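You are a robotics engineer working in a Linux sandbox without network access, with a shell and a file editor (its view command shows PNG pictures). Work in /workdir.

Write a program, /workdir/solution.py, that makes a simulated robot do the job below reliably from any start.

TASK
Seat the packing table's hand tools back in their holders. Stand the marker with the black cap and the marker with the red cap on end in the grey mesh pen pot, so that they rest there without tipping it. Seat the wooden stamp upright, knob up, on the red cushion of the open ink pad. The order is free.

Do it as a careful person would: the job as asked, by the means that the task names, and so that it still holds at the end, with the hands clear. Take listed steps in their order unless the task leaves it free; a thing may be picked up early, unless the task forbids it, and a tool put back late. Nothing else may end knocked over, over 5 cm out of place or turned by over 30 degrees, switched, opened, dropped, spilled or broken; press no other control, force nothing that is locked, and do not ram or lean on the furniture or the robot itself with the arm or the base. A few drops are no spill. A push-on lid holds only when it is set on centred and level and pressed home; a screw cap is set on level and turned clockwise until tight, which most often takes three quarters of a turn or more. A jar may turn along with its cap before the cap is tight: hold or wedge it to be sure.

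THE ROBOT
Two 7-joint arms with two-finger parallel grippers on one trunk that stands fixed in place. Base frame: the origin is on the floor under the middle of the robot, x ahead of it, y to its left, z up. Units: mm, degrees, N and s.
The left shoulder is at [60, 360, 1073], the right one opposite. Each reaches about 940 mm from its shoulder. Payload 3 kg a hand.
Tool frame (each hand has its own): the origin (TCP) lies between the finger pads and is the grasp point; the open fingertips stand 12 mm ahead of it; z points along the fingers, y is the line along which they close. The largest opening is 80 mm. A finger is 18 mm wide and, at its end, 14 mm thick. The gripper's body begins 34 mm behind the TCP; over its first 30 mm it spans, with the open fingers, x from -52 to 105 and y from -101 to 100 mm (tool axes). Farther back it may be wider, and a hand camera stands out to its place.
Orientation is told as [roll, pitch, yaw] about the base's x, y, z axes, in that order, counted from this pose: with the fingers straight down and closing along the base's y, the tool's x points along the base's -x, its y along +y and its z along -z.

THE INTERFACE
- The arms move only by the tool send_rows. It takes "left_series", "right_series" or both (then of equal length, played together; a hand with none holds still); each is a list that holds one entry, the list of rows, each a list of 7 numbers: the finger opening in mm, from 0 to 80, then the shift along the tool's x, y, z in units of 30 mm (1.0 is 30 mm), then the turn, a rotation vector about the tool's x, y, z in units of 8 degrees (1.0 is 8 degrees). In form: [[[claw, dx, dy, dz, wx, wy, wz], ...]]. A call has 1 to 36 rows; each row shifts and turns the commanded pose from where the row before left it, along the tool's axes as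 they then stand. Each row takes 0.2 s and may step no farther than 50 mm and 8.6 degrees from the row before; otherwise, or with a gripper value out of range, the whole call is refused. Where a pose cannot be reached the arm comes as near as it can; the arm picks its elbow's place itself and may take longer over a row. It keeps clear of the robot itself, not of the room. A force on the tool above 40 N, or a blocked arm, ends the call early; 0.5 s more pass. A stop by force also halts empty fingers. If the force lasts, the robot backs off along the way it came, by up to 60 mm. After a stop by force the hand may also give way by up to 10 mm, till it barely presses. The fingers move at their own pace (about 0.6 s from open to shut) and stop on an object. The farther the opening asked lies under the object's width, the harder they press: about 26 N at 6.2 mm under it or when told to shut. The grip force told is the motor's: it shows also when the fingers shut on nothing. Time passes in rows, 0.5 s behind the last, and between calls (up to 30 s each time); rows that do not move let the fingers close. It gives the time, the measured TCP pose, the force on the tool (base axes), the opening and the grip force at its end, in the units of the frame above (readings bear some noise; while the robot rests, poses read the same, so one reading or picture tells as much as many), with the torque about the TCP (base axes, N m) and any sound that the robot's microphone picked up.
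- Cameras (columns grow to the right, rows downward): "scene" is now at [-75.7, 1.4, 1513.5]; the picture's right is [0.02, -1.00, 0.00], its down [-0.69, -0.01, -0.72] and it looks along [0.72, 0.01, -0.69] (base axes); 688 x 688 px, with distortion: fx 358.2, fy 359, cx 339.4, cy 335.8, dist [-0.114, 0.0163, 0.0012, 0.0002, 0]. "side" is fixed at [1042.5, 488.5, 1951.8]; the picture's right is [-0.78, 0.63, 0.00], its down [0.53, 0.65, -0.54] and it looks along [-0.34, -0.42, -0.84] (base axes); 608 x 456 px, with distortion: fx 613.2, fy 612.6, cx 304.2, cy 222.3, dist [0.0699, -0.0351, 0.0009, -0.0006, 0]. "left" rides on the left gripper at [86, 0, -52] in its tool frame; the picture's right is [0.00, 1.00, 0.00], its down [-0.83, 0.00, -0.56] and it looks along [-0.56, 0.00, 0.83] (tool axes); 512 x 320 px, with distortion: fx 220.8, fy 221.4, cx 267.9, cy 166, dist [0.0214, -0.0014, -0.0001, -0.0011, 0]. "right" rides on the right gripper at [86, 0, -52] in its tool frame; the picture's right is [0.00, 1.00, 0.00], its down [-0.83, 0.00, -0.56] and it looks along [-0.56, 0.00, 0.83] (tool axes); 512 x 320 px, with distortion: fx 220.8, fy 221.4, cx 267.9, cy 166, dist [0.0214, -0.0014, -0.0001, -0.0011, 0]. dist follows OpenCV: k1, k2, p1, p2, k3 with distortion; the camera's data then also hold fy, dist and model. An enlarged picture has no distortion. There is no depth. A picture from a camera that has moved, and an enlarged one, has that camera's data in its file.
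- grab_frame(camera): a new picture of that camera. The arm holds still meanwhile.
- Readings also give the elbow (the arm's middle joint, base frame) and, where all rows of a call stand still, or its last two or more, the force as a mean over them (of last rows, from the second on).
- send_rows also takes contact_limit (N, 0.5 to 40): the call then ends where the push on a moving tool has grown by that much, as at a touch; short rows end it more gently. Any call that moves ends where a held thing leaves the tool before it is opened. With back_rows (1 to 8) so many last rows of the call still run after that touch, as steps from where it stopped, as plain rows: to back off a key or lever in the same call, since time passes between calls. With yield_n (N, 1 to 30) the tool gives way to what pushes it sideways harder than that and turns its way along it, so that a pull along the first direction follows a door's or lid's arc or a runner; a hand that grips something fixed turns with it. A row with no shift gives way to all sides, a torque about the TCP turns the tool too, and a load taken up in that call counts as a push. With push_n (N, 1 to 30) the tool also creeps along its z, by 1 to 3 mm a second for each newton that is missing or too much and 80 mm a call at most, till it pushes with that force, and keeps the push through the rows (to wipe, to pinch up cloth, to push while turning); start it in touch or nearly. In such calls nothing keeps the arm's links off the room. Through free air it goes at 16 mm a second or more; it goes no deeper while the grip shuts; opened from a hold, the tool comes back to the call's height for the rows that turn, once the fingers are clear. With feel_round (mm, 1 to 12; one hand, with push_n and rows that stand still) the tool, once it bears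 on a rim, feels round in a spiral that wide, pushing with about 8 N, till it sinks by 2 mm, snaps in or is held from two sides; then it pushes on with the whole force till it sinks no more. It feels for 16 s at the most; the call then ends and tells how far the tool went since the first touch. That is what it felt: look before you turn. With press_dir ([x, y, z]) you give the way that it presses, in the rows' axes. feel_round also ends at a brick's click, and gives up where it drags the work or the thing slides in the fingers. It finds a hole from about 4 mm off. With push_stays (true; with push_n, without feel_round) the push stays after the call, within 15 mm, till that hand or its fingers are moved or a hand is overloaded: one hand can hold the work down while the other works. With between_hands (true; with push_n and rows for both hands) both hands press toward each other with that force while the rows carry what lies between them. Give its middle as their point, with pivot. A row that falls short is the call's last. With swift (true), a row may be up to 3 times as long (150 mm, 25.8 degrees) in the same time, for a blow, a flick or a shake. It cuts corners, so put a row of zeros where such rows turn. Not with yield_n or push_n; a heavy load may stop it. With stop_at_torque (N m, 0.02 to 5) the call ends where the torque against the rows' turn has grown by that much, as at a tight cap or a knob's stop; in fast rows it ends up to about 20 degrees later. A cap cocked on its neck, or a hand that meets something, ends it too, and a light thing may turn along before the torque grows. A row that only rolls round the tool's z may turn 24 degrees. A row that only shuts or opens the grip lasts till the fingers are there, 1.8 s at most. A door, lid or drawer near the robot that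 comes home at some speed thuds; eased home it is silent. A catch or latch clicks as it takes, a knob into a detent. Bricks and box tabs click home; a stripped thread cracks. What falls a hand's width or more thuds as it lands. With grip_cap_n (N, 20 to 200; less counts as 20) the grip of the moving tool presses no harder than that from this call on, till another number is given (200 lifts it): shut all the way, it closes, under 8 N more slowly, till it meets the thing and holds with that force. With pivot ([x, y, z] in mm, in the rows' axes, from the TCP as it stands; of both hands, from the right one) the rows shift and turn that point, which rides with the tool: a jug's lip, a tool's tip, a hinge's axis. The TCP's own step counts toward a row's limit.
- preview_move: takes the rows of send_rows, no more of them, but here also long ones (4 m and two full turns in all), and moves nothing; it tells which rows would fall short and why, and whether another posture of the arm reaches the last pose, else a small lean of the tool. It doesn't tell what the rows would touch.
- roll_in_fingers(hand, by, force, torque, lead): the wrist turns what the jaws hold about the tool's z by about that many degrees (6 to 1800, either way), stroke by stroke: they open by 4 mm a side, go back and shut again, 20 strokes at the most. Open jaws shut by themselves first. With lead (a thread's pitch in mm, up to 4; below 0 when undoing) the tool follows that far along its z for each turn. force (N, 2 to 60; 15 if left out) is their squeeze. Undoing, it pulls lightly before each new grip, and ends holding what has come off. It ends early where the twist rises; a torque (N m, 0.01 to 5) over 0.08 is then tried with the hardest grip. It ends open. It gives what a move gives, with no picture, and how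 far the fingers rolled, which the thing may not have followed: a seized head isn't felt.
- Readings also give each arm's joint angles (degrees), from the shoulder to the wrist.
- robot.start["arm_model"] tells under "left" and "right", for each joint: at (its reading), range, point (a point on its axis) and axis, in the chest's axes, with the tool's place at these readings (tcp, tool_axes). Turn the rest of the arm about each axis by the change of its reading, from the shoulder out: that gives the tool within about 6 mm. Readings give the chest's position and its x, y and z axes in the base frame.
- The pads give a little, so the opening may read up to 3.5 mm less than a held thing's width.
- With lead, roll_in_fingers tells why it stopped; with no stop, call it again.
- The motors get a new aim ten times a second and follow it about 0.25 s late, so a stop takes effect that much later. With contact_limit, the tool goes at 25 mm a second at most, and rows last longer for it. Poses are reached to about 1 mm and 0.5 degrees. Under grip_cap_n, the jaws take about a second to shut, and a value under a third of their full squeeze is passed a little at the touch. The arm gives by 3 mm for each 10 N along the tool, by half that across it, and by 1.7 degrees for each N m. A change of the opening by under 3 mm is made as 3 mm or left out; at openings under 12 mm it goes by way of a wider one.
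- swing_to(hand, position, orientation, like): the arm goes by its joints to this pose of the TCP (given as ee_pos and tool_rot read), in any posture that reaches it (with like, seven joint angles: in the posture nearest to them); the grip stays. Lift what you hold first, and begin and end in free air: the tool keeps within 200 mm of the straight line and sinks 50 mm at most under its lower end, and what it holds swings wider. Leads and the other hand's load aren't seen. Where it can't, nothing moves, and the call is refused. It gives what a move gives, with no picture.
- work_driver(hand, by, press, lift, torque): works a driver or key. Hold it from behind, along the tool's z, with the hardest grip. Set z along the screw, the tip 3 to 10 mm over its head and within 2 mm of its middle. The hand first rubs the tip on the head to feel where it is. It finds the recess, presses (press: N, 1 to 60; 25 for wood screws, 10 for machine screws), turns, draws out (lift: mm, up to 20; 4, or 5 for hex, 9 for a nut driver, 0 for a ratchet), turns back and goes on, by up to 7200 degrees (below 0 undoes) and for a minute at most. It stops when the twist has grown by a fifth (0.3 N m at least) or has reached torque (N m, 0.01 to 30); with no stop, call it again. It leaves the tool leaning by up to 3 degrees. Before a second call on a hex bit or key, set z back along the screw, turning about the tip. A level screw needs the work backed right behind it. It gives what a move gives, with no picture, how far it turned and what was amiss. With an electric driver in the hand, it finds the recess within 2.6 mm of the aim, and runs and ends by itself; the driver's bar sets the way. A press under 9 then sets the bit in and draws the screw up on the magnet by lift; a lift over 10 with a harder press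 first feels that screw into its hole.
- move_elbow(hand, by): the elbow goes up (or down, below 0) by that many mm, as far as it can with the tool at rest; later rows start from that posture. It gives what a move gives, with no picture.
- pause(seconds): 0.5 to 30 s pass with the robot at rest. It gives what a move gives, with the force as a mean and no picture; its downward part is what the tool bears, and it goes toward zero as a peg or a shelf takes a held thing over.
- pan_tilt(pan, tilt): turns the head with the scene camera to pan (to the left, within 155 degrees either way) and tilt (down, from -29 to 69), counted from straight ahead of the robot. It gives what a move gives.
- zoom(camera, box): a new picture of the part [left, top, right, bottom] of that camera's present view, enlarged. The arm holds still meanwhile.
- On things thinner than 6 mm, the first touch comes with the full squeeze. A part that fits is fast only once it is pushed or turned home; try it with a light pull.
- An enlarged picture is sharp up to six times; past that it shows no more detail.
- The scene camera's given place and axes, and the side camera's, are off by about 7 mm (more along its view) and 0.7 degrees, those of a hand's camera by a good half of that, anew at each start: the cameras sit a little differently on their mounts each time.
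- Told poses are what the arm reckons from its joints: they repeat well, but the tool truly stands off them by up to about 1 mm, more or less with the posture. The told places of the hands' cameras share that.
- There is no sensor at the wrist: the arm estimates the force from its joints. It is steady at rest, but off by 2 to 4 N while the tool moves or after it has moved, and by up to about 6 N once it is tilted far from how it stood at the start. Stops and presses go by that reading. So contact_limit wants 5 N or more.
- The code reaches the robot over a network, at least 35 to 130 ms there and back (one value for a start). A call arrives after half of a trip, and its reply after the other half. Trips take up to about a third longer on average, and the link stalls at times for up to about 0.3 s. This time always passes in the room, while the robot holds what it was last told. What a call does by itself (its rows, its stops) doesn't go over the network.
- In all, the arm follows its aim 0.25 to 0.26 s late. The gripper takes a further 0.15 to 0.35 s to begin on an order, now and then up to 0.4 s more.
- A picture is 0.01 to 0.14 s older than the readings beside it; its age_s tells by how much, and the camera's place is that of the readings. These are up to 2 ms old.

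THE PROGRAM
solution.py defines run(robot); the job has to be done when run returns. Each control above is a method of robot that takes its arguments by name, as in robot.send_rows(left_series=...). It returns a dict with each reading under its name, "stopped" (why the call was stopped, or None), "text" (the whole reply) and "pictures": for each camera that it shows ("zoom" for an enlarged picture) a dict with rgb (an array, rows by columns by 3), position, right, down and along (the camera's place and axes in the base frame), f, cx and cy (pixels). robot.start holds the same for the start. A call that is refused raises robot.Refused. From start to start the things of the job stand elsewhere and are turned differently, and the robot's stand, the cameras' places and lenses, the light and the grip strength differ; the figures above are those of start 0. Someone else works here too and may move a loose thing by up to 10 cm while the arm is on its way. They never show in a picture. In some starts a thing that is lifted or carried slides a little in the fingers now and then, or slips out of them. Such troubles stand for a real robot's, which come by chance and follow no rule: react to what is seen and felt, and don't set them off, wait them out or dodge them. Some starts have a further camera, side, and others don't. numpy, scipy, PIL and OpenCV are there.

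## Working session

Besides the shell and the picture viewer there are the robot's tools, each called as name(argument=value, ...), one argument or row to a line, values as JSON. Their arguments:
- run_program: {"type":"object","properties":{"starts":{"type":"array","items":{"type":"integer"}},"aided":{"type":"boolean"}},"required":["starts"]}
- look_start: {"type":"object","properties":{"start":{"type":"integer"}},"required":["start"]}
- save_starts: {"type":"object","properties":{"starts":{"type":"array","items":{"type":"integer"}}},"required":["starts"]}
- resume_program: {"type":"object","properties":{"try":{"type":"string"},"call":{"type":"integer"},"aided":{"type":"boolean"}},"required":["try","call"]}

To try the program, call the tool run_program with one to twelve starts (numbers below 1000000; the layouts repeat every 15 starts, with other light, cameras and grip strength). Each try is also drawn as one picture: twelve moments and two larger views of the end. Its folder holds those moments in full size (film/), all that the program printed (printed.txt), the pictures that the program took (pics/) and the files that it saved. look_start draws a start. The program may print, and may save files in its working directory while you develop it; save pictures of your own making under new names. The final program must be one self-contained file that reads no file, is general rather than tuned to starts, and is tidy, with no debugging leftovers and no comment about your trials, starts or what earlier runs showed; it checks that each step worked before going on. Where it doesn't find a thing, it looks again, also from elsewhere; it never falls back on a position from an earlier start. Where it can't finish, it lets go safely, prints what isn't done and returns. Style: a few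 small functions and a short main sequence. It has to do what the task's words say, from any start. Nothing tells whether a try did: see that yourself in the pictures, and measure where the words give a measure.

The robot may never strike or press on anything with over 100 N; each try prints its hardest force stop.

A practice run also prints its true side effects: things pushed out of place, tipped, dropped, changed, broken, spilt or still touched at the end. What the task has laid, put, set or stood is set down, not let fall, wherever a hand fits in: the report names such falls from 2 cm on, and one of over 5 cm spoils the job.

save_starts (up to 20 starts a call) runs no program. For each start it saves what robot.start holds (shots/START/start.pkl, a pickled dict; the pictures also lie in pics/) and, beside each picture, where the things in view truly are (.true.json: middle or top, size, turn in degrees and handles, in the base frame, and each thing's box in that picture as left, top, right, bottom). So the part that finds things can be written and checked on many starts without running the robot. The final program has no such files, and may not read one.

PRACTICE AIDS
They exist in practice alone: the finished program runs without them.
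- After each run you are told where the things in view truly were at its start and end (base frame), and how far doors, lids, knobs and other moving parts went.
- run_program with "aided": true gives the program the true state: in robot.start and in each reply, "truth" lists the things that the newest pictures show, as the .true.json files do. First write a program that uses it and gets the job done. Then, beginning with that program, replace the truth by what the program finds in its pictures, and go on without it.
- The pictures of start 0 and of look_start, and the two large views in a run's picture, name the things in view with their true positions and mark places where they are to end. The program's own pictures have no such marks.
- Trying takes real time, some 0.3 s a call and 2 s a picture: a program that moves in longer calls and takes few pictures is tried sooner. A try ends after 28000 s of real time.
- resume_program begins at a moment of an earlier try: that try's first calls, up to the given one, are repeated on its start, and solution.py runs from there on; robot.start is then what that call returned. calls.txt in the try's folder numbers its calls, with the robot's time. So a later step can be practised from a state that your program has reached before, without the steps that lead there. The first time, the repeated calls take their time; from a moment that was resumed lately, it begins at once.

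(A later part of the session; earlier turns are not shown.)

View /workdir/dev/m0.png

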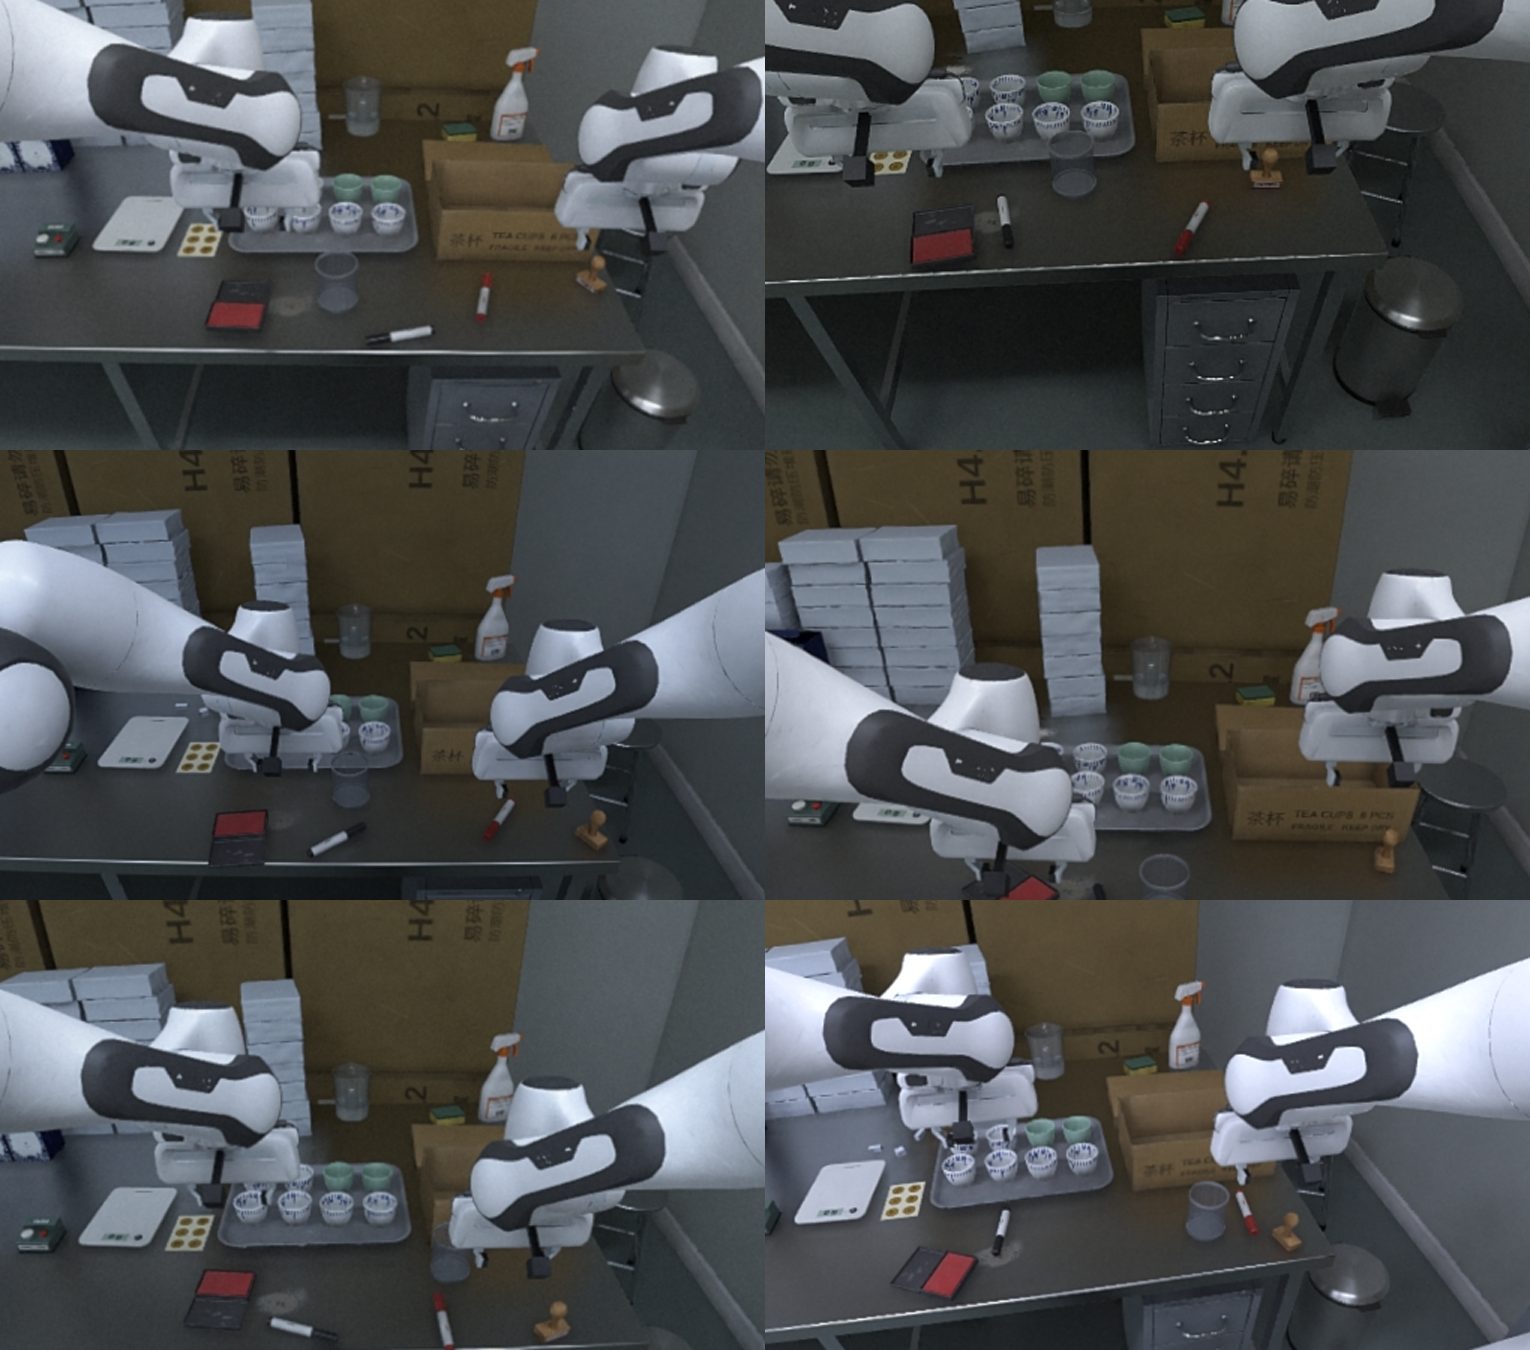

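View /workdir/dev/m6.png

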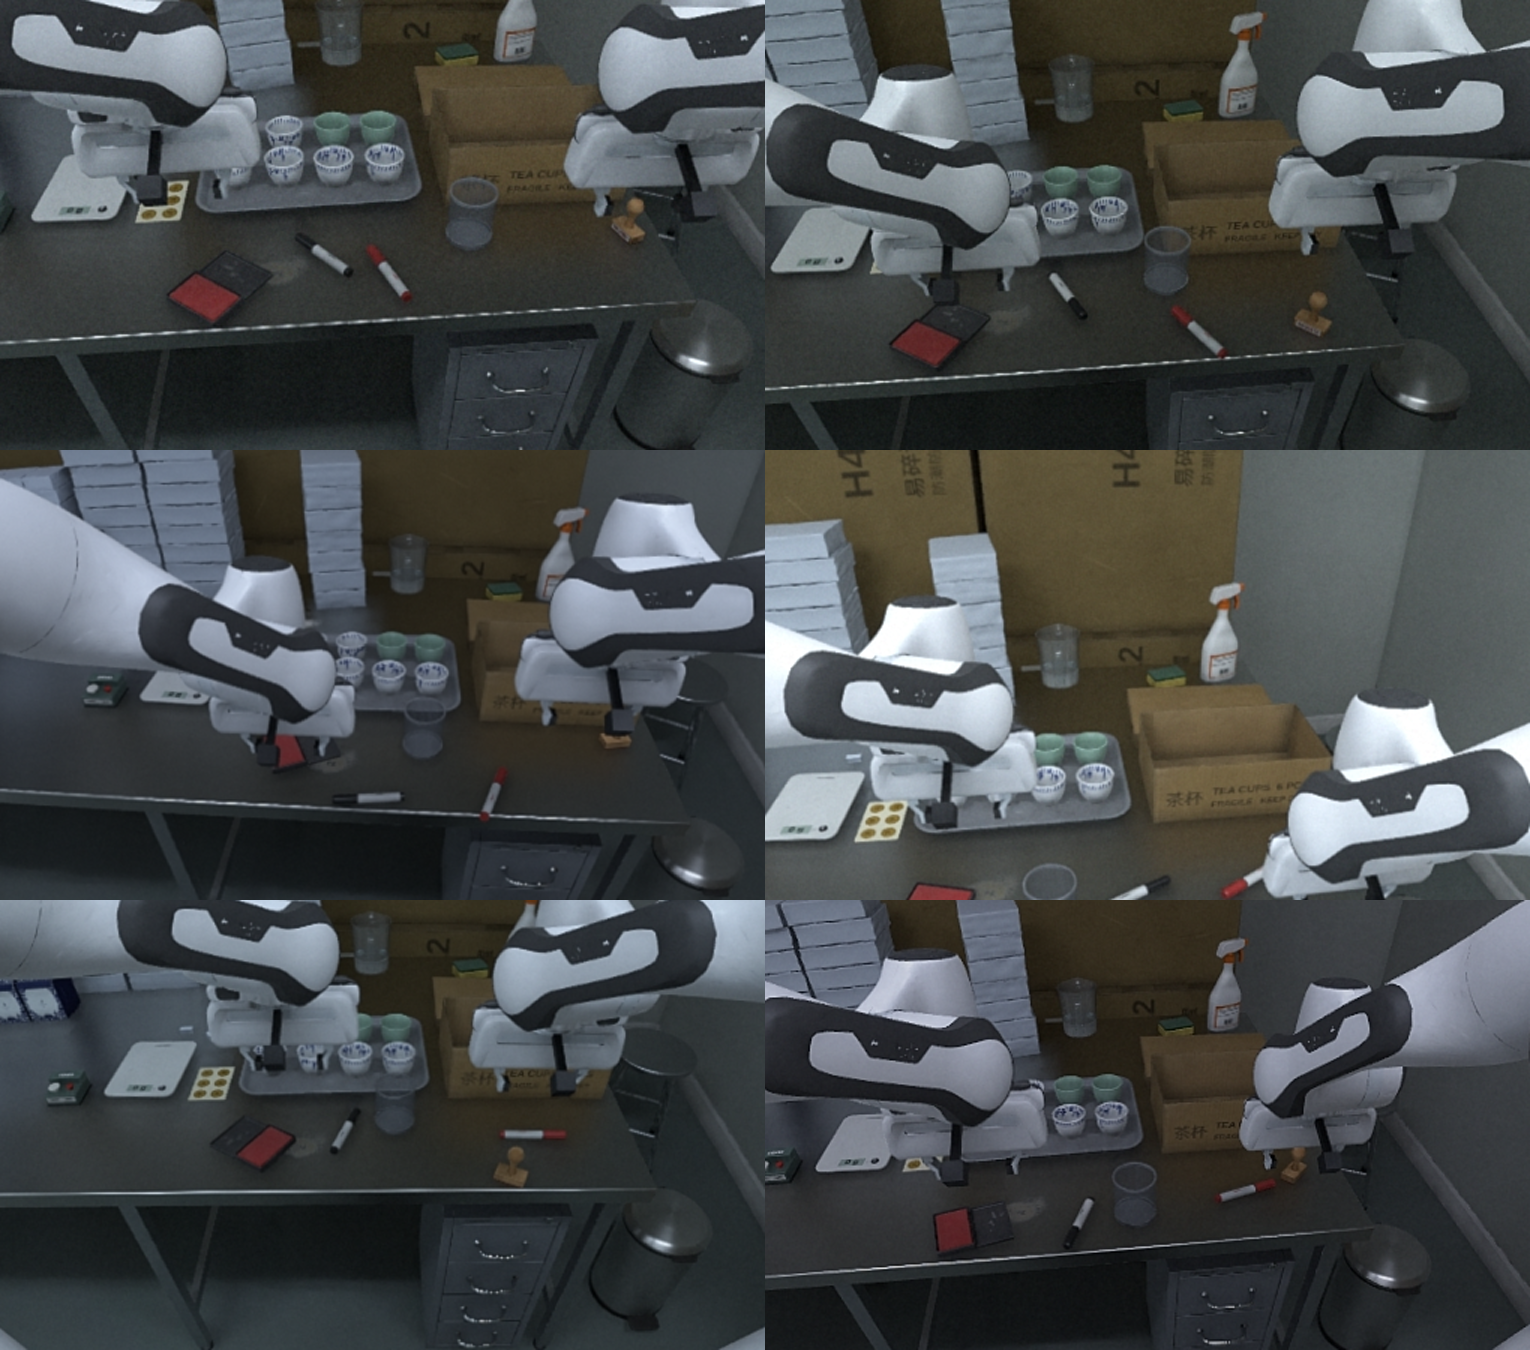

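View /workdir/dev/m12.png

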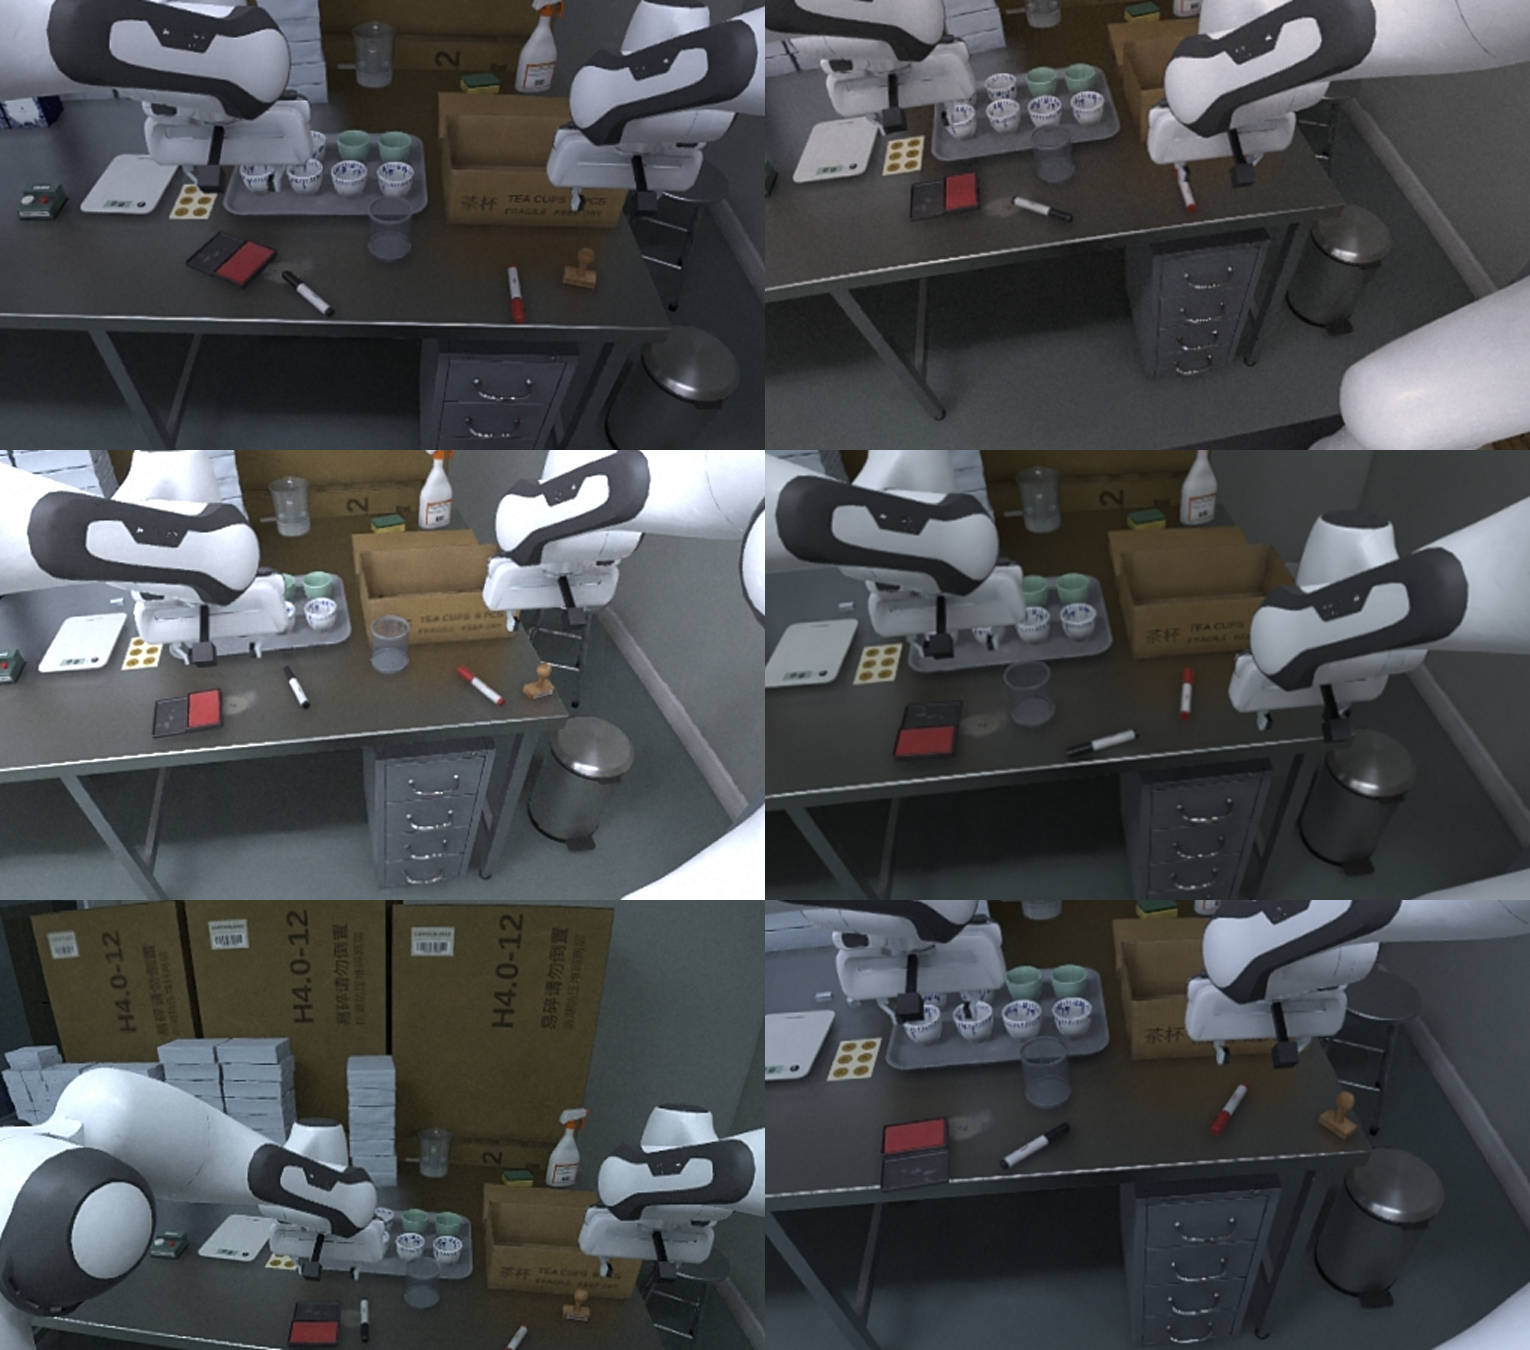

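```bash
cd /workdir; cat > solution.py <<'E'
import numpy as np, cv2, pickle, time
from scipy.spatial.transform import Rotation as Rot
R0=np.diag([-1.,1,-1])
def rot(r,p,y): return Rot.from_euler('xyz',[r,p,y],degrees=True).as_matrix()@R0
class B:
    def __init__(s,robot): s.r=robot; s.s=robot.start
    def pose(s,h): return np.array(s.s[h+'_ee_pos']),rot(*s.s[h+'_tool_rot'])
    def move(s,h,p,R,claw=80,step=40,**k):
        p0,Ra=s.pose(h); w=Rot.from_matrix(Ra.T@R).as_rotvec(degrees=True)
        n=int(max(1,np.ceil(np.linalg.norm(p-p0)/step),np.ceil(np.linalg.norm(w)/8)))
        rows=[];Rc=Ra
        for i in range(n):
            rows.append([claw,*(Rc.T@(np.array(p)-p0)/n/30),*(w/n/8)]); Rc=Rc@Rot.from_rotvec(w/n,degrees=True).as_matrix()
        t=time.time()
        s.s=s.r.send_rows(**{h+'_series':[[[float(x) for x in r] for r in rows]]},**k)
        print('move',h,p,s.s[h+'_ee_pos'],s.s[h+'_tool_rot'],s.s['stopped'],list(s.s['pictures']),time.time()-t)
def run(robot):
    b=B(robot)
    T={}
    for t in robot.start['truth']:
        print(t)
    b.move('left',[450,450,1100],R0)
    print(b.s['text'])
    b.move('right',[450,-500,1100],R0)
    r=robot.pan_tilt(pan=0,tilt=43); print(r['text'],list(r['pictures']))
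    r=robot.grab_frame(camera='scene'); print(r['text'],list(r))
    r=robot.zoom(camera='scene',box=[200,240,520,400]); print(r['text'],{k:(v if k!='rgb' else v.shape) for k,v in r['pictures']['zoom'].items()})
    r=robot.zoom(camera='scene',box=[300,280,420,380]); print(r['text'],{k:(v if k!='rgb' else v.shape) for k,v in r['pictures']['zoom'].items()})
    b.move('right',[700,-481,880],R0)
    r=robot.grab_frame(camera='right')
    r=robot.zoom(camera='right',box=[180,80,380,260]); print(r['text'],{k:(v if k!='rgb' else v.shape) for k,v in r['pictures']['zoom'].items()})
    b.move('right',[700,-243,900],R0)
    b.move('right',[700,-243,850],R0)
    r=robot.grab_frame(camera='right')
    r=robot.zoom(camera='right',box=[150,0,390,240])
    b.move('right',[560,-200,1000],R0)
    b.move('left',[700,57,950],R0)
    r=robot.grab_frame(camera='left')
    r=robot.zoom(camera='left',box=[150,0,390,240])
    b.move('left',[690,253,880],R0)
    r=robot.grab_frame(camera='left')
    b.move('left',[560,150,1000],rot(0,-45,-90))
    b.move('right',[500,-150,1000],R0)
    r=robot.grab_frame(camera='left')
    r=robot.zoom(camera='left',box=[130,40,400,320])
    r=robot.preview_move(right_series=[[[80,-15,0,0,0,0,0]]]); print(r)
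E
```

```text
(no output)
```

run_program(
  starts=[0],
  aided=true,
)

```text
start 0: the program ran to its end; ended at 27 s after 24 calls; force stops 0; side effects: none; picture: runs/002_start0/film.png
truly, at the start (base frame, mm): marker pen middle [626.0, -64.0, 769.0], turned 105.0 degrees; pen pot top [730.0, 57.0, 764.0], turned -12.0 degrees; marker pen middle [737.0, -243.0, 769.0], turned -15.0 degrees; inspection stamp middle [783.0, -481.0, 798.0], turned -147.0 degrees; ink pad top [674.0, 253.0, 774.0], turned -92.0 degrees; pen pot middle [730.0, 57.0, 809.0], turned -12.0 degrees; ink pad middle [710.0, 252.0, 768.0], turned -92.0 degrees
truly, at the end (base frame, mm): marker pen middle [626.0, -64.0, 769.0], turned 105.0 degrees; pen pot top [730.0, 57.0, 764.0], turned -12.0 degrees; marker pen middle [737.0, -243.0, 769.0], turned -15.0 degrees; inspection stamp middle [783.0, -481.0, 798.0], turned -147.0 degrees; ink pad top [674.0, 253.0, 774.0], turned -92.0 degrees; pen pot middle [730.0, 57.0, 809.0], turned -12.0 degrees; ink pad middle [710.0, 252.0, 768.0], turned -92.0 degrees
truly, parts that move: top drawer slides from 0 (shut) to 315 (open) mm: 0 at the start, 0 to 0 on the way, 0 at the end; check scale tare button slides from 0 (shut) to 2 (open) mm: -0 at the start, -0 to -0 on the way, -0 at the end
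00]), 'down': array([-6.808e-01, -6.000e-04, -7.325e-01]), 'along': array([ 7.325e-01,  7.000e-04, -6.808e-01]), 'f': 2038.2, 'cx': 225.2, 'cy': 377.6, 'age_s': 0.05, 'rgb': (688, 688, 3)}
move right [700, -481, 880] [698.8, -480.9, 879.4] [0.0, 0.1, 0.0] None [] 0.8670494556427002
1.79 times; it has an f, cx and cy of its own {'position': array([ 612.4, -481.6,  931.9]), 'right': array([6.e-04, 1.e+00, 2.e-04]), 'down': array([ 8.276e-01, -6.000e-04,  5.614e-01]), 'along': array([ 5.614e-01, -2.000e-04, -8.276e-01]), 'f': 394.8, 'cx': 234.3, 'cy': 152.8, 'age_s': 0.03, 'rgb': (320, 512, 3)}
move right [700, -243, 900] [699.5, -242.8, 900.2] [-0.1, 0.2, -0.1] None [] 0.5413517951965332
move right [700, -243, 850] [699.9, -243.3, 850.5] [0.1, -0.2, 0.0] None [] 0.5668768882751465
move right [560, -200, 1000] [559.9, -200.2, 999.9] [0.1, -0.3, 0.0] None [] 0.5778994560241699
move left [700, 57, 950] [700.5, 59.1, 950.7] [0.0, 0.0, -0.1] None [] 1.1181957721710205
move left [690, 253, 880] [689.1, 250.2, 878.9] [0.0, 0.0, 0.2] None [] 0.7391817569732666
move left [560, 150, 1000] [559.7, 149.9, 1000.6] [0.3, -45.0, -90.5] None [] 0.9683952331542969
move right [500, -150, 1000] [499.9, -150.5, 1000.2] [0.1, 0.2, 0.4] None [] 0.7382395267486572
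{'stopped': None, 'text': 'right hand would fall short: row 1 (row 1: the arm is stretched; short by 124.0 mm and 0.0 degrees; no clear posture reaches the last pose from here)', 'right hand would fall short': 'row 1 (row 1: the arm is stretched; short by 124.0 mm and 0.0 degrees; no clear posture reaches the last pose from here)', 'truth': [{'name': 'marker pen', 'centre': [626.0, -64.0, 769.0], 'size': [135.0, 20.0, 18.0], 'yaw': 105.0, 'tilt': 0, 'foot_top_z': [760.0, 778.0]}, {'name': 'pen pot', 'top': [730.0, 57.0, 764.0], 'size': [55.0, 55.0], 'yaw': -12.0}, {'name': 'marker pen', 'centre': [737.0, -243.0, 769.0], 'size': [135.0, 20.0, 18.0], 'yaw': -15.0, 'tilt': 0, 'foot_top_z': [760.0, 778.0]}, {'name': 'inspection stamp', 'centre': [783.0, -481.0, 798.0], 'size': [58.0, 32.0, 77.0], 'yaw': -147.0, 'tilt': 0, 'foot_top_z': [760.0, 837.0]}, {'name': 'ink pad', 'top': [674.0, 253.0, 774.0], 'size': [96.0, 58.0], 'yaw': -92.0}, {'name': 'pen pot', 'centre': [730.0, 57.0, 809.0], 'size': [80.0, 80.0, 98.0], 'yaw': -12.0, 'tilt': 0, 'foot_top_z': [760.0, 858.0]}, {'name': 'ink pad', 'centre': [710.0, 252.0, 768.0], 'size': [110.0, 144.0, 16.0], 'yaw': -92.0, 'tilt': 0, 'foot_top_z': [760.0, 776.0]}], 'pictures': {}}
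```

```bash
cd /workdir; ls runs/002_start0 runs/002_start0/pics; cat runs/002_start0/calls.txt; cut -c1-400 runs/002_start0/printed.txt | head -70
```

```text
runs/002_start0:
calls.txt
film
film.png
pics
printed.txt
solution.py

runs/002_start0/pics:
000_left.json
000_left.png
000_right.json
000_right.png
000_scene.json
000_scene.png
000_side.json
000_side.png
005_scene.json
005_scene.png
006_zoom.json
006_zoom.png
007_zoom.json
007_zoom.png
009_right.json
009_right.png
010_zoom.json
010_zoom.png
014_right.json
014_right.png
015_zoom.json
015_zoom.png
019_left.json
019_left.png
020_zoom.json
020_zoom.png
022_left.json
022_left.png
026_left.json
026_left.png
027_zoom.json
027_zoom.png
1 3.0 s send_rows
2 5.4 s send_rows
3 6.5 s pan_tilt
4 6.7 s grab_frame
5 6.8 s zoom
6 7.0 s zoom
7 10.2 s send_rows
8 10.3 s grab_frame
9 10.4 s zoom
10 12.3 s send_rows
11 13.3 s send_rows
12 13.4 s grab_frame
13 13.6 s zoom
14 15.6 s send_rows
15 19.6 s send_rows
16 19.7 s grab_frame
17 19.8 s zoom
18 22.4 s send_rows
19 22.6 s grab_frame
20 25.8 s send_rows
21 27.0 s send_rows
22 27.1 s grab_frame
23 27.3 s zoom
24 27.4 s preview_move
{'name': 'marker pen', 'centre': [626.0, -64.0, 769.0], 'size': [135.0, 20.0, 18.0], 'yaw': 105.0, 'tilt': 0, 'foot_top_z': [760.0, 778.0]}
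{'name': 'pen pot', 'top': [730.0, 57.0, 764.0], 'size': [55.0, 55.0], 'yaw': -12.0}
{'name': 'marker pen', 'centre': [737.0, -243.0, 769.0], 'size': [135.0, 20.0, 18.0], 'yaw': -15.0, 'tilt': 0, 'foot_top_z': [760.0, 778.0]}
{'name': 'inspection stamp', 'centre': [783.0, -481.0, 798.0], 'size': [58.0, 32.0, 77.0], 'yaw': -147.0, 'tilt': 0, 'foot_top_z': [760.0, 837.0]}
{'name': 'ink pad', 'top': [674.0, 253.0, 774.0], 'size': [96.0, 58.0], 'yaw': -92.0}
{'name': 'pen pot', 'centre': [730.0, 57.0, 809.0], 'size': [80.0, 80.0, 98.0], 'yaw': -12.0, 'tilt': 0, 'foot_top_z': [760.0, 858.0]}
{'name': 'ink pad', 'centre': [710.0, 252.0, 768.0], 'size': [110.0, 144.0, 16.0], 'yaw': -92.0, 'tilt': 0, 'foot_top_z': [760.0, 776.0]}
move left [450, 450, 1100] [450.3, 449.9, 1101.1] [0.1, 0.0, -0.1] None [] 0.9955193996429443
time_s: 3.0
left_ee_pos: [450.3, 449.9, 1101.1]
left_tool_rot: [0.1, 0.0, -0.1]
left_ft_force: [-0.1, 1.8, 0.8]
left_ft_torque: [-0.18, -0.14, -0.08]
left_gripper_width: 80.1
left_finger_force: 0.1
left_joint angles: [-0.8, -27.7, -10.9, 141.6, -5.6, 65.9, -8.3]
left_elbow: [-15.2, 374.9, 1390.1]
right_ee_pos: [561.6, -371.3, 1040.8]
right_tool_rot: [0.0, -0.1, -0.1]
right_ft_force: [-0.8, -0.2, 0.4]
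right_ft_torque: [-0.06, 0.04, -0.02]
right_gripper_width: 80.1
right_finger_force: 0.0
right_joint angles: [-2.1, -5.9, 0.8, 130.2, 0.1, 55.6, -1.3]
right_elbow: [110.1, -360.8, 1395.9]
left joints allow a turn about the tool's z of: [250.0, -190.0]
chest position: [-0.0, -0.2, 1073.1]
chest axes: [[1.0, 0.0, 0.0001], [0.0, 1.0, 0.0], [-0.0001, 0.0, 1.0]]
head pan, tilt: [0.9, 43.6]
move right [450, -500, 1100] [450.9, -500.1, 1099.7] [0.0, -0.1, -0.1] None [] 0.6751017570495605
time_s: 6.5
left_ee_pos: [450.5, 449.8, 1100.8]
left_tool_rot: [0.1, 0.0, -0.1]
left_ft_force: [-0.9, 2.3, 0.9]
left_ft_torque: [-0.28, -0.13, -0.08]
left_gripper_width: 80.1
left_finger_force: 0.1
left_joint angles: [-0.8, -27.7, -10.9, 141.6, -5.6, 65.8, -8.2]
left_elbow: [-15.2, 374.9, 1390.1]
right_ee_pos: [450.9, -500.1, 1099.5]
right_tool_rot: [0.0, -0.1, -0.1]
right_ft_force: [0.1, -0.1, 0.9]
right_ft_torque: [-0.1, 0.14, 0.05]
right_gripper_width: 80.1
right_finger_force: 0.1
right_joint angles: [-9.7, -24.8, -9.1, 139.5, -4.1, 64.9, -16.2]
right_elbow: [0.1, -363.2, 1394.1]
chest position: [0.1, -0.2, 1073.1]
chest axes: [[1.0, 0.0, 0.0], [0.0, 1.0, 0.0], [0.0, 0.0, 1.0]]
head pan, tilt: [0.1, 42.9] []
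taken ['stopped', 'text', 'taken', 'truth', 'pictures']
2.08 times; it has an f, cx and cy of its own {'position': array([-7.5100e+01,  1.0000e-01,  1.5145e+03]), 'right': array([ 9.e-04, -1.e+00,  0.e+00]), 'down': array([-6.808e-01, -6.000e-04, -7.325e-01]), 'along': array([ 7.325e-01,  7.000e-04, -6.808e-01]), 'f': 744.2, 'cx': 297.6, 'cy': 378.7, 'age_s': 0.023, 'rgb': (688, 688, 3)}
5.69 times; it has an f, cx and cy of its own {'position': array([-7.5100e+01,  1.0000e-01,  1.5145e+03]), 'right': array([ 9.e-04, -1.e+00,  0.e+00]), 'down': array([-6.808e-01, -6.000e-04, -7.325e-01]), 'along': array([ 7.325e-01,  7.000e-04, -6.808e-01]), 'f': 2038.2, 'cx': 225.2, 'cy': 377.6, 'age_s': 0.05, 'rgb': (688, 688, 3)}
move right [700, -481, 880] [698.8, -480.9, 879.4] [0.0, 0.1, 0.0] None [] 0.8670494556427002
1.79 times; it has an f, cx and cy of its own {'position': array([ 612.4, -481.6,  931.9]), 'right': array([6.e-04, 1.e+00, 2.e-04]), 'down': array([ 8.276e-01, -6.000e-04,  5.614e-01]), 'along': array([ 5.614e-01, -2.000e-04, -8.276e-01]), 'f': 394.8, 'cx': 234.3, 'cy': 152.8, 'age_s': 0.03, 'rgb': (320, 512, 3)}
move right [700, -243, 900] [699.5, -242.8, 900.2] [-0.1, 0.2, -0.1] None [] 0.5413517951965332
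move right [700, -243, 850] [699.9, -243.3, 850.5] [0.1, -0.2, 0.0] None [] 0.5668768882751465
move right [560, -200, 1000] [559.9, -200.2, 999.9] [0.1, -0.3, 0.0] None [] 0.5778994560241699
move left [700, 57, 950] [700.5, 59.1, 950.7] [0.0, 0.0, -0.1] None [] 1.1181957721710205
move left [690, 253, 880] [689.1, 250.2, 878.9] [0.0, 0.0, 0.2] None [] 0.7391817569732666
move left [560, 150, 1000] [559.7, 149.9, 1000.6] [0.3, -45.0, -90.5] None [] 0.9683952331542969
move right [500, -150, 1000] [499.9, -150.5, 1000.2] [0.1, 0.2, 0.4] None [] 0.7382395267486572
{'stopped': None, 'text': 'right hand would fall short: row 1 (row 1: the arm is stretched; short by 124.0 mm and 0.0 degrees; no clear posture reaches the last pose from here)', 'right hand would fall short': 'row 1 (row 1: the arm is stretched; short by 124.0 mm and 0.0 degrees; no clear posture reaches the last pose from here)', 'truth': [{'name': 'marker pen', 'centre': [626.0, -64.0, 769.0], 
```

```bash
cd /workdir/runs/002_start0/pics; python3 -c "
import cv2,numpy as np
r=cv2.imread
cv2.imwrite('/workdir/dev/a.png',np.hstack([r('006_zoom.png'),r('007_zoom.png')]))
n=['009_right','010_zoom','014_right','015_zoom','019_left','020_zoom','022_left','026_left','027_zoom']
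ims=[r(x+'.png') for x in n]
cv2.imwrite('/workdir/dev/b.png',np.vstack([np.hstack(ims[i:i+3]) for i in (0,3,6)]))
"
```

```text
(no output)
```

View /workdir/dev/a.png

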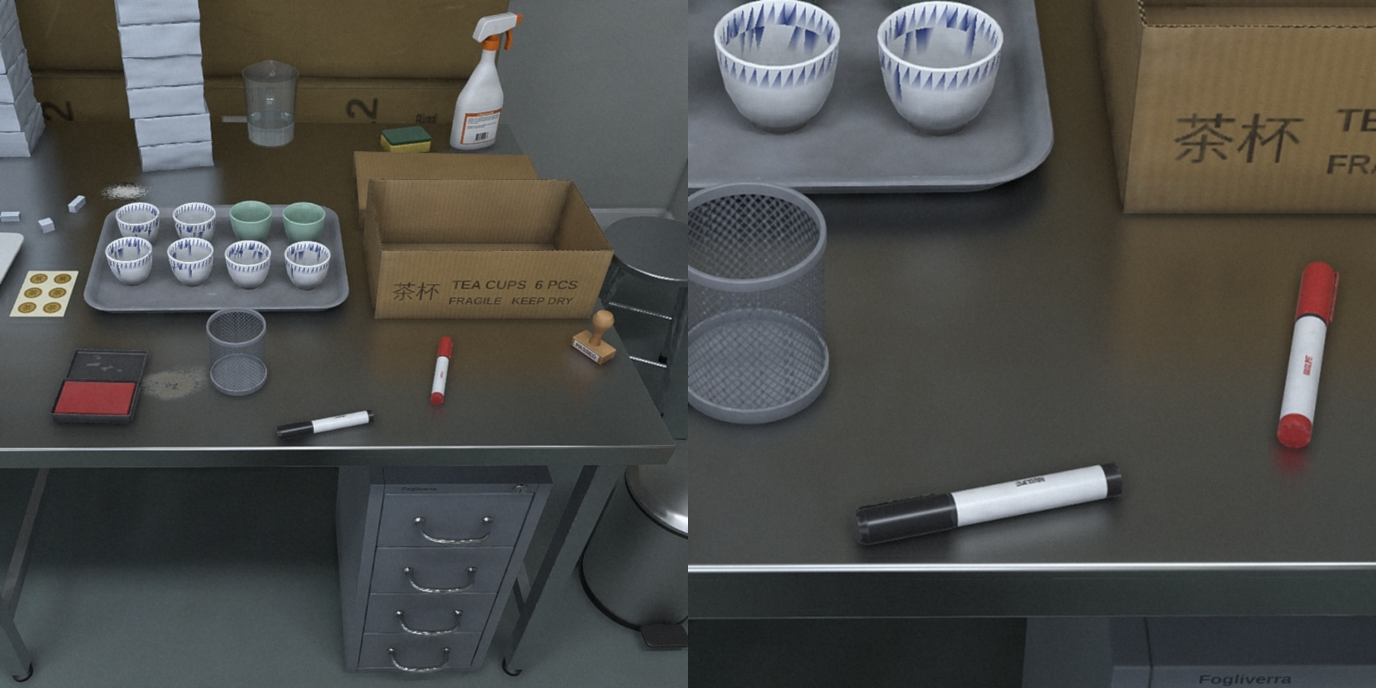

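View /workdir/dev/b.png

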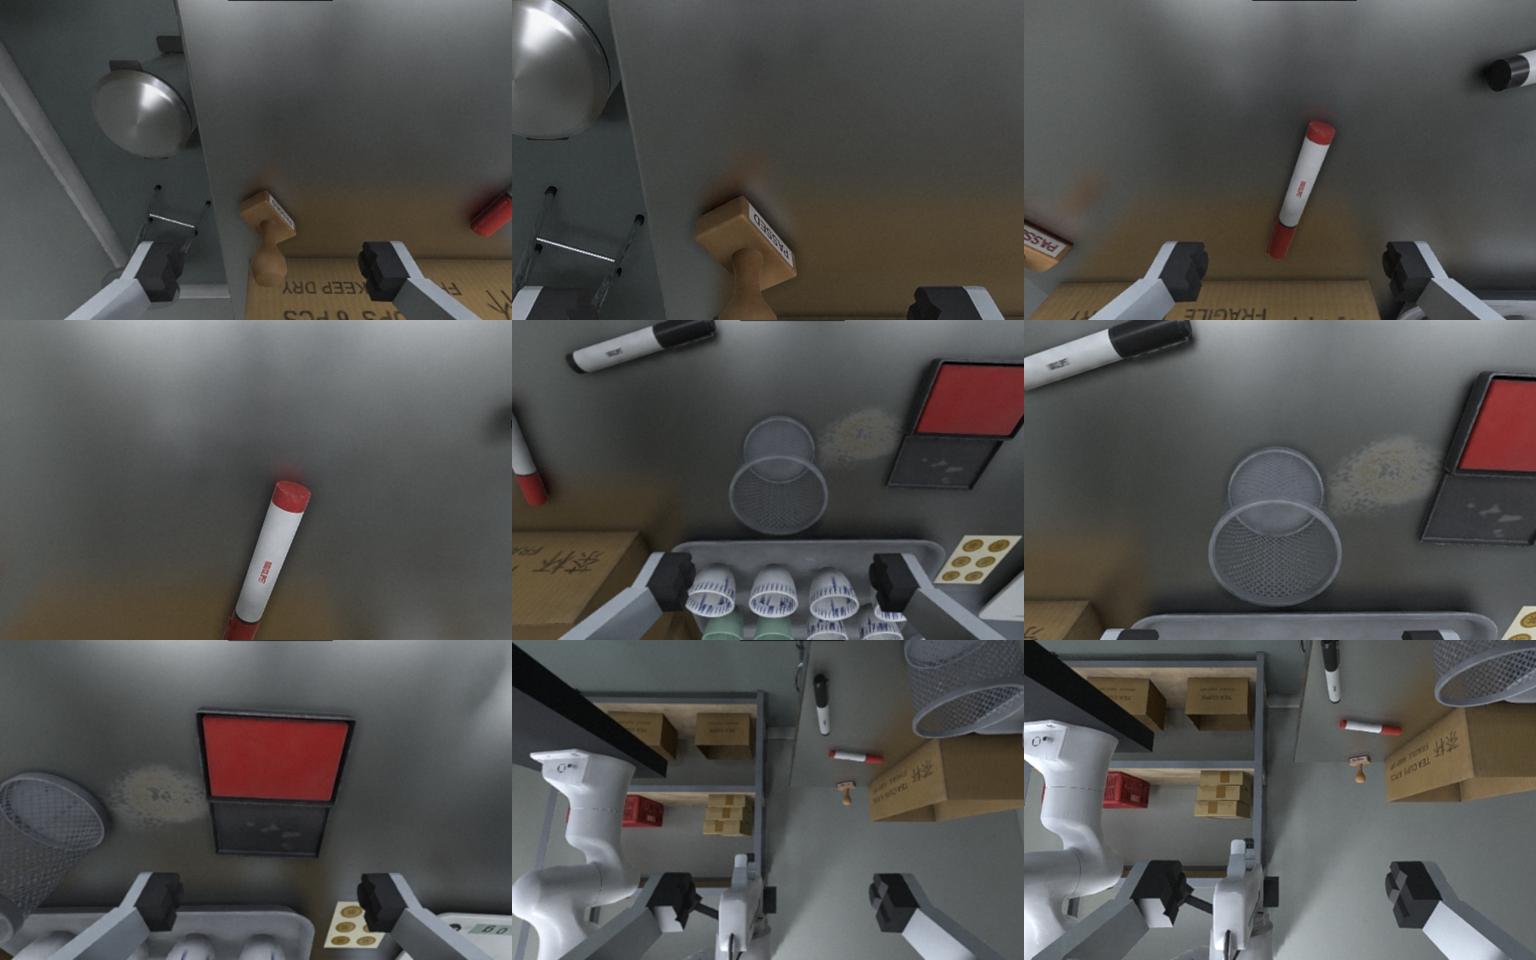

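View /workdir/runs/002_start0/film.png

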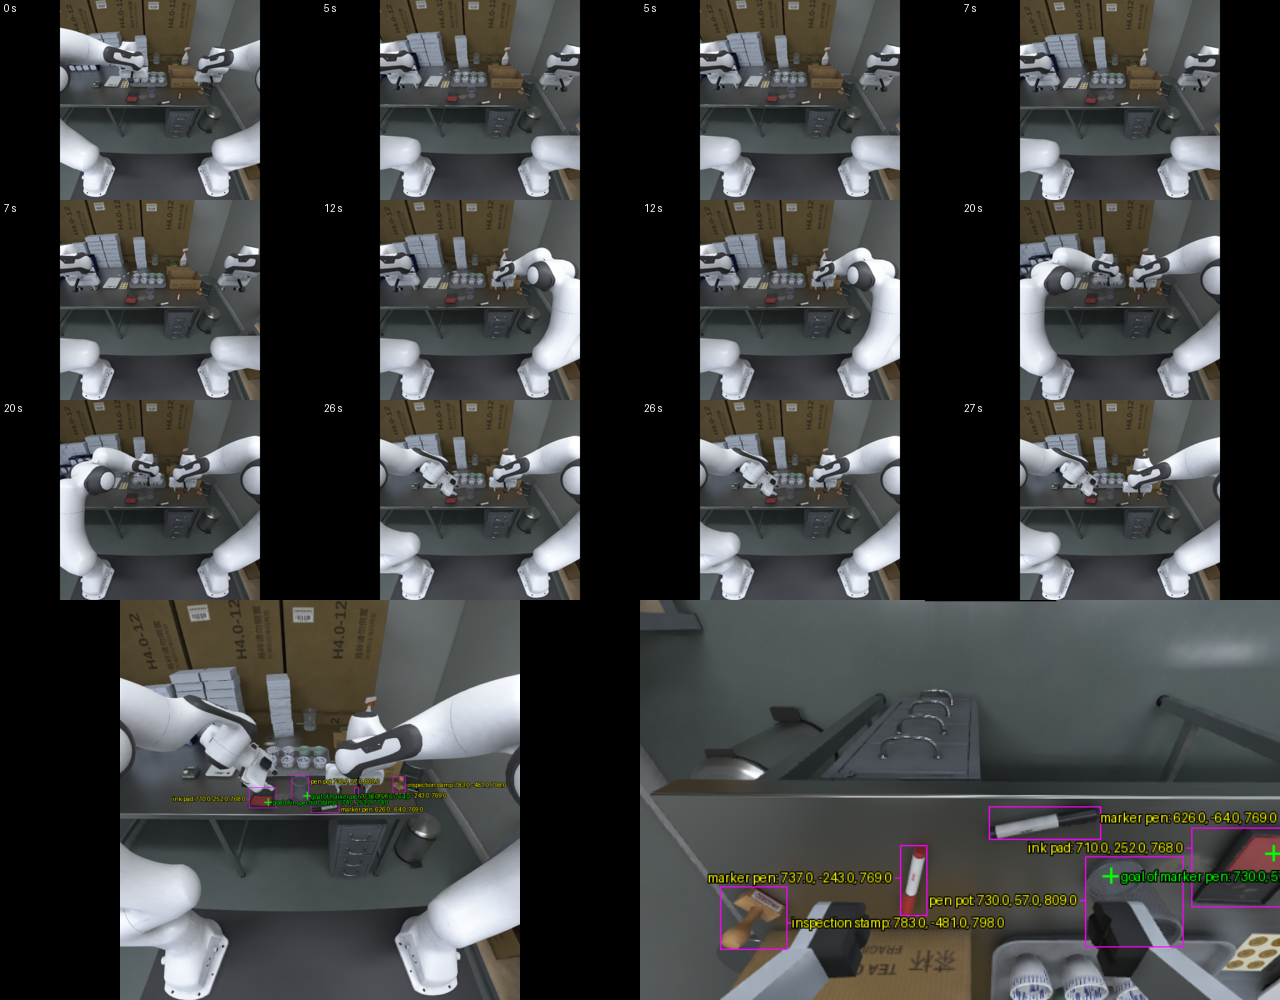

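```bash
cd /workdir; cp solution.py dev/explore1.py; python3 - <<'E'
s=open('solution.py').read()
s=s[:s.index('def run(robot)')]+'''
def proj(c,p):
    d=np.array(p)-c['position']; z=d@c['along']; return np.array([c['cx']+c['f']*(d@c['right'])/z,c['cy']+c['f']*(d@c['down'])/z])
def run(robot):
    b=B(robot)
    b.move('left',[450,450,1100],R0)
    b.move('right',[450,-500,1100],R0)
    robot.pan_tilt(pan=0,tilt=43)
    c=robot.grab_frame(camera='scene')['pictures']['scene']
    def z(p,w):
        u=proj(c,p); return robot.zoom(camera='scene',box=[float(u[0]-w),float(u[1]-w),float(u[0]+w),float(u[1]+w)])
    z([783,-481,798],57)
    # hand in profile
    b.move('right',[550,-50,950],rot(0,0,90))
    print(b.s['text'])
    b.move('right',[560,-50,990],Rot.from_euler('y',-40,degrees=True).as_matrix()@rot(0,0,90))
    print(b.s['text'])
    z([480,-50,1080],120)
    z([550,-50,1000],57)
    b.move('right',[560,-50,990],Rot.from_euler('y',-40,degrees=True).as_matrix()@rot(0,0,0))
    print(b.s['text'])
    z([480,-50,1080],120)
    z([550,-50,1000],57)
    robot.zoom(camera='right',box=[340,220,440,310])
    b.move('right',[560,-50,990],Rot.from_euler('y',-40,degrees=True).as_matrix()@rot(0,0,0),claw=30)
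    b.s=robot.pause(seconds=1); print(b.s['text'])
    robot.zoom(camera='right',box=[200,220,340,310])
    for k in range(3):
        b.s=robot.send_rows(right_series=[[[30,0,0,0,0,0,0]]]); print(b.s['right_ee_pos'],b.s['right_tool_rot'])
    for k in range(4):
        b.s=robot.send_rows(right_series=[[[30,0,1.5*(-1)**k,0,0,0,0]]*3]); print(b.s['right_ee_pos'],b.s['right_tool_rot'])
        b.s=robot.pause(seconds=1); print('  ',b.s['right_ee_pos'],b.s['right_tool_rot'])
    # stamp from the side
    b.move('right',[620,-400,1000],rot(0,0,0))
    b.move('right',[680,-440,870],rot(0,-40,-20))
    print(b.s['text'])
    c=robot.grab_frame(camera='right')['pictures']['right']
    u=proj(c,[783,-481,798]); robot.zoom(camera='right',box=[float(u[0]-80),float(max(0,u[1]-60)),float(u[0]+80),float(u[1]+60)])
    b.move('right',[600,-300,1000],rot(0,0,0))
    b.move('right',[640,0,910],rot(0,-40,30))
    print(b.s['text'])
    c=robot.grab_frame(camera='right')['pictures']['right']
    b.move('right',[600,-300,1000],rot(0,0,0))
    r=robot.swing_to(hand='right',position=[450,-500,1100],orientation=[0,0,0],like=[-10,-25,-9,140,0,65,-16]); print(r['text'])
    print(robot.preview_move(right_series=[[[80,-3,0,0,0,0,0],[80,0,0,0,0,0,10]]])['text'])
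    print(robot.preview_move(right_series=[[[80,-3,0,0,0,0,0],[80,0,0,0,0,0,10],[80,0,0,0,0,0,15]]])['text'])
    print(robot.preview_move(right_series=[[[80,-3,0,0,0,0,0],[80,0,0,0,0,0,-15],[80,0,0,0,0,0,-15]]])['text'])
    print(robot.preview_move(right_series=[[[80,0,30,0,0,0,0]]])['text'])
'''
open('solution.py','w').write(s)
E
```

```text
(no output)
```

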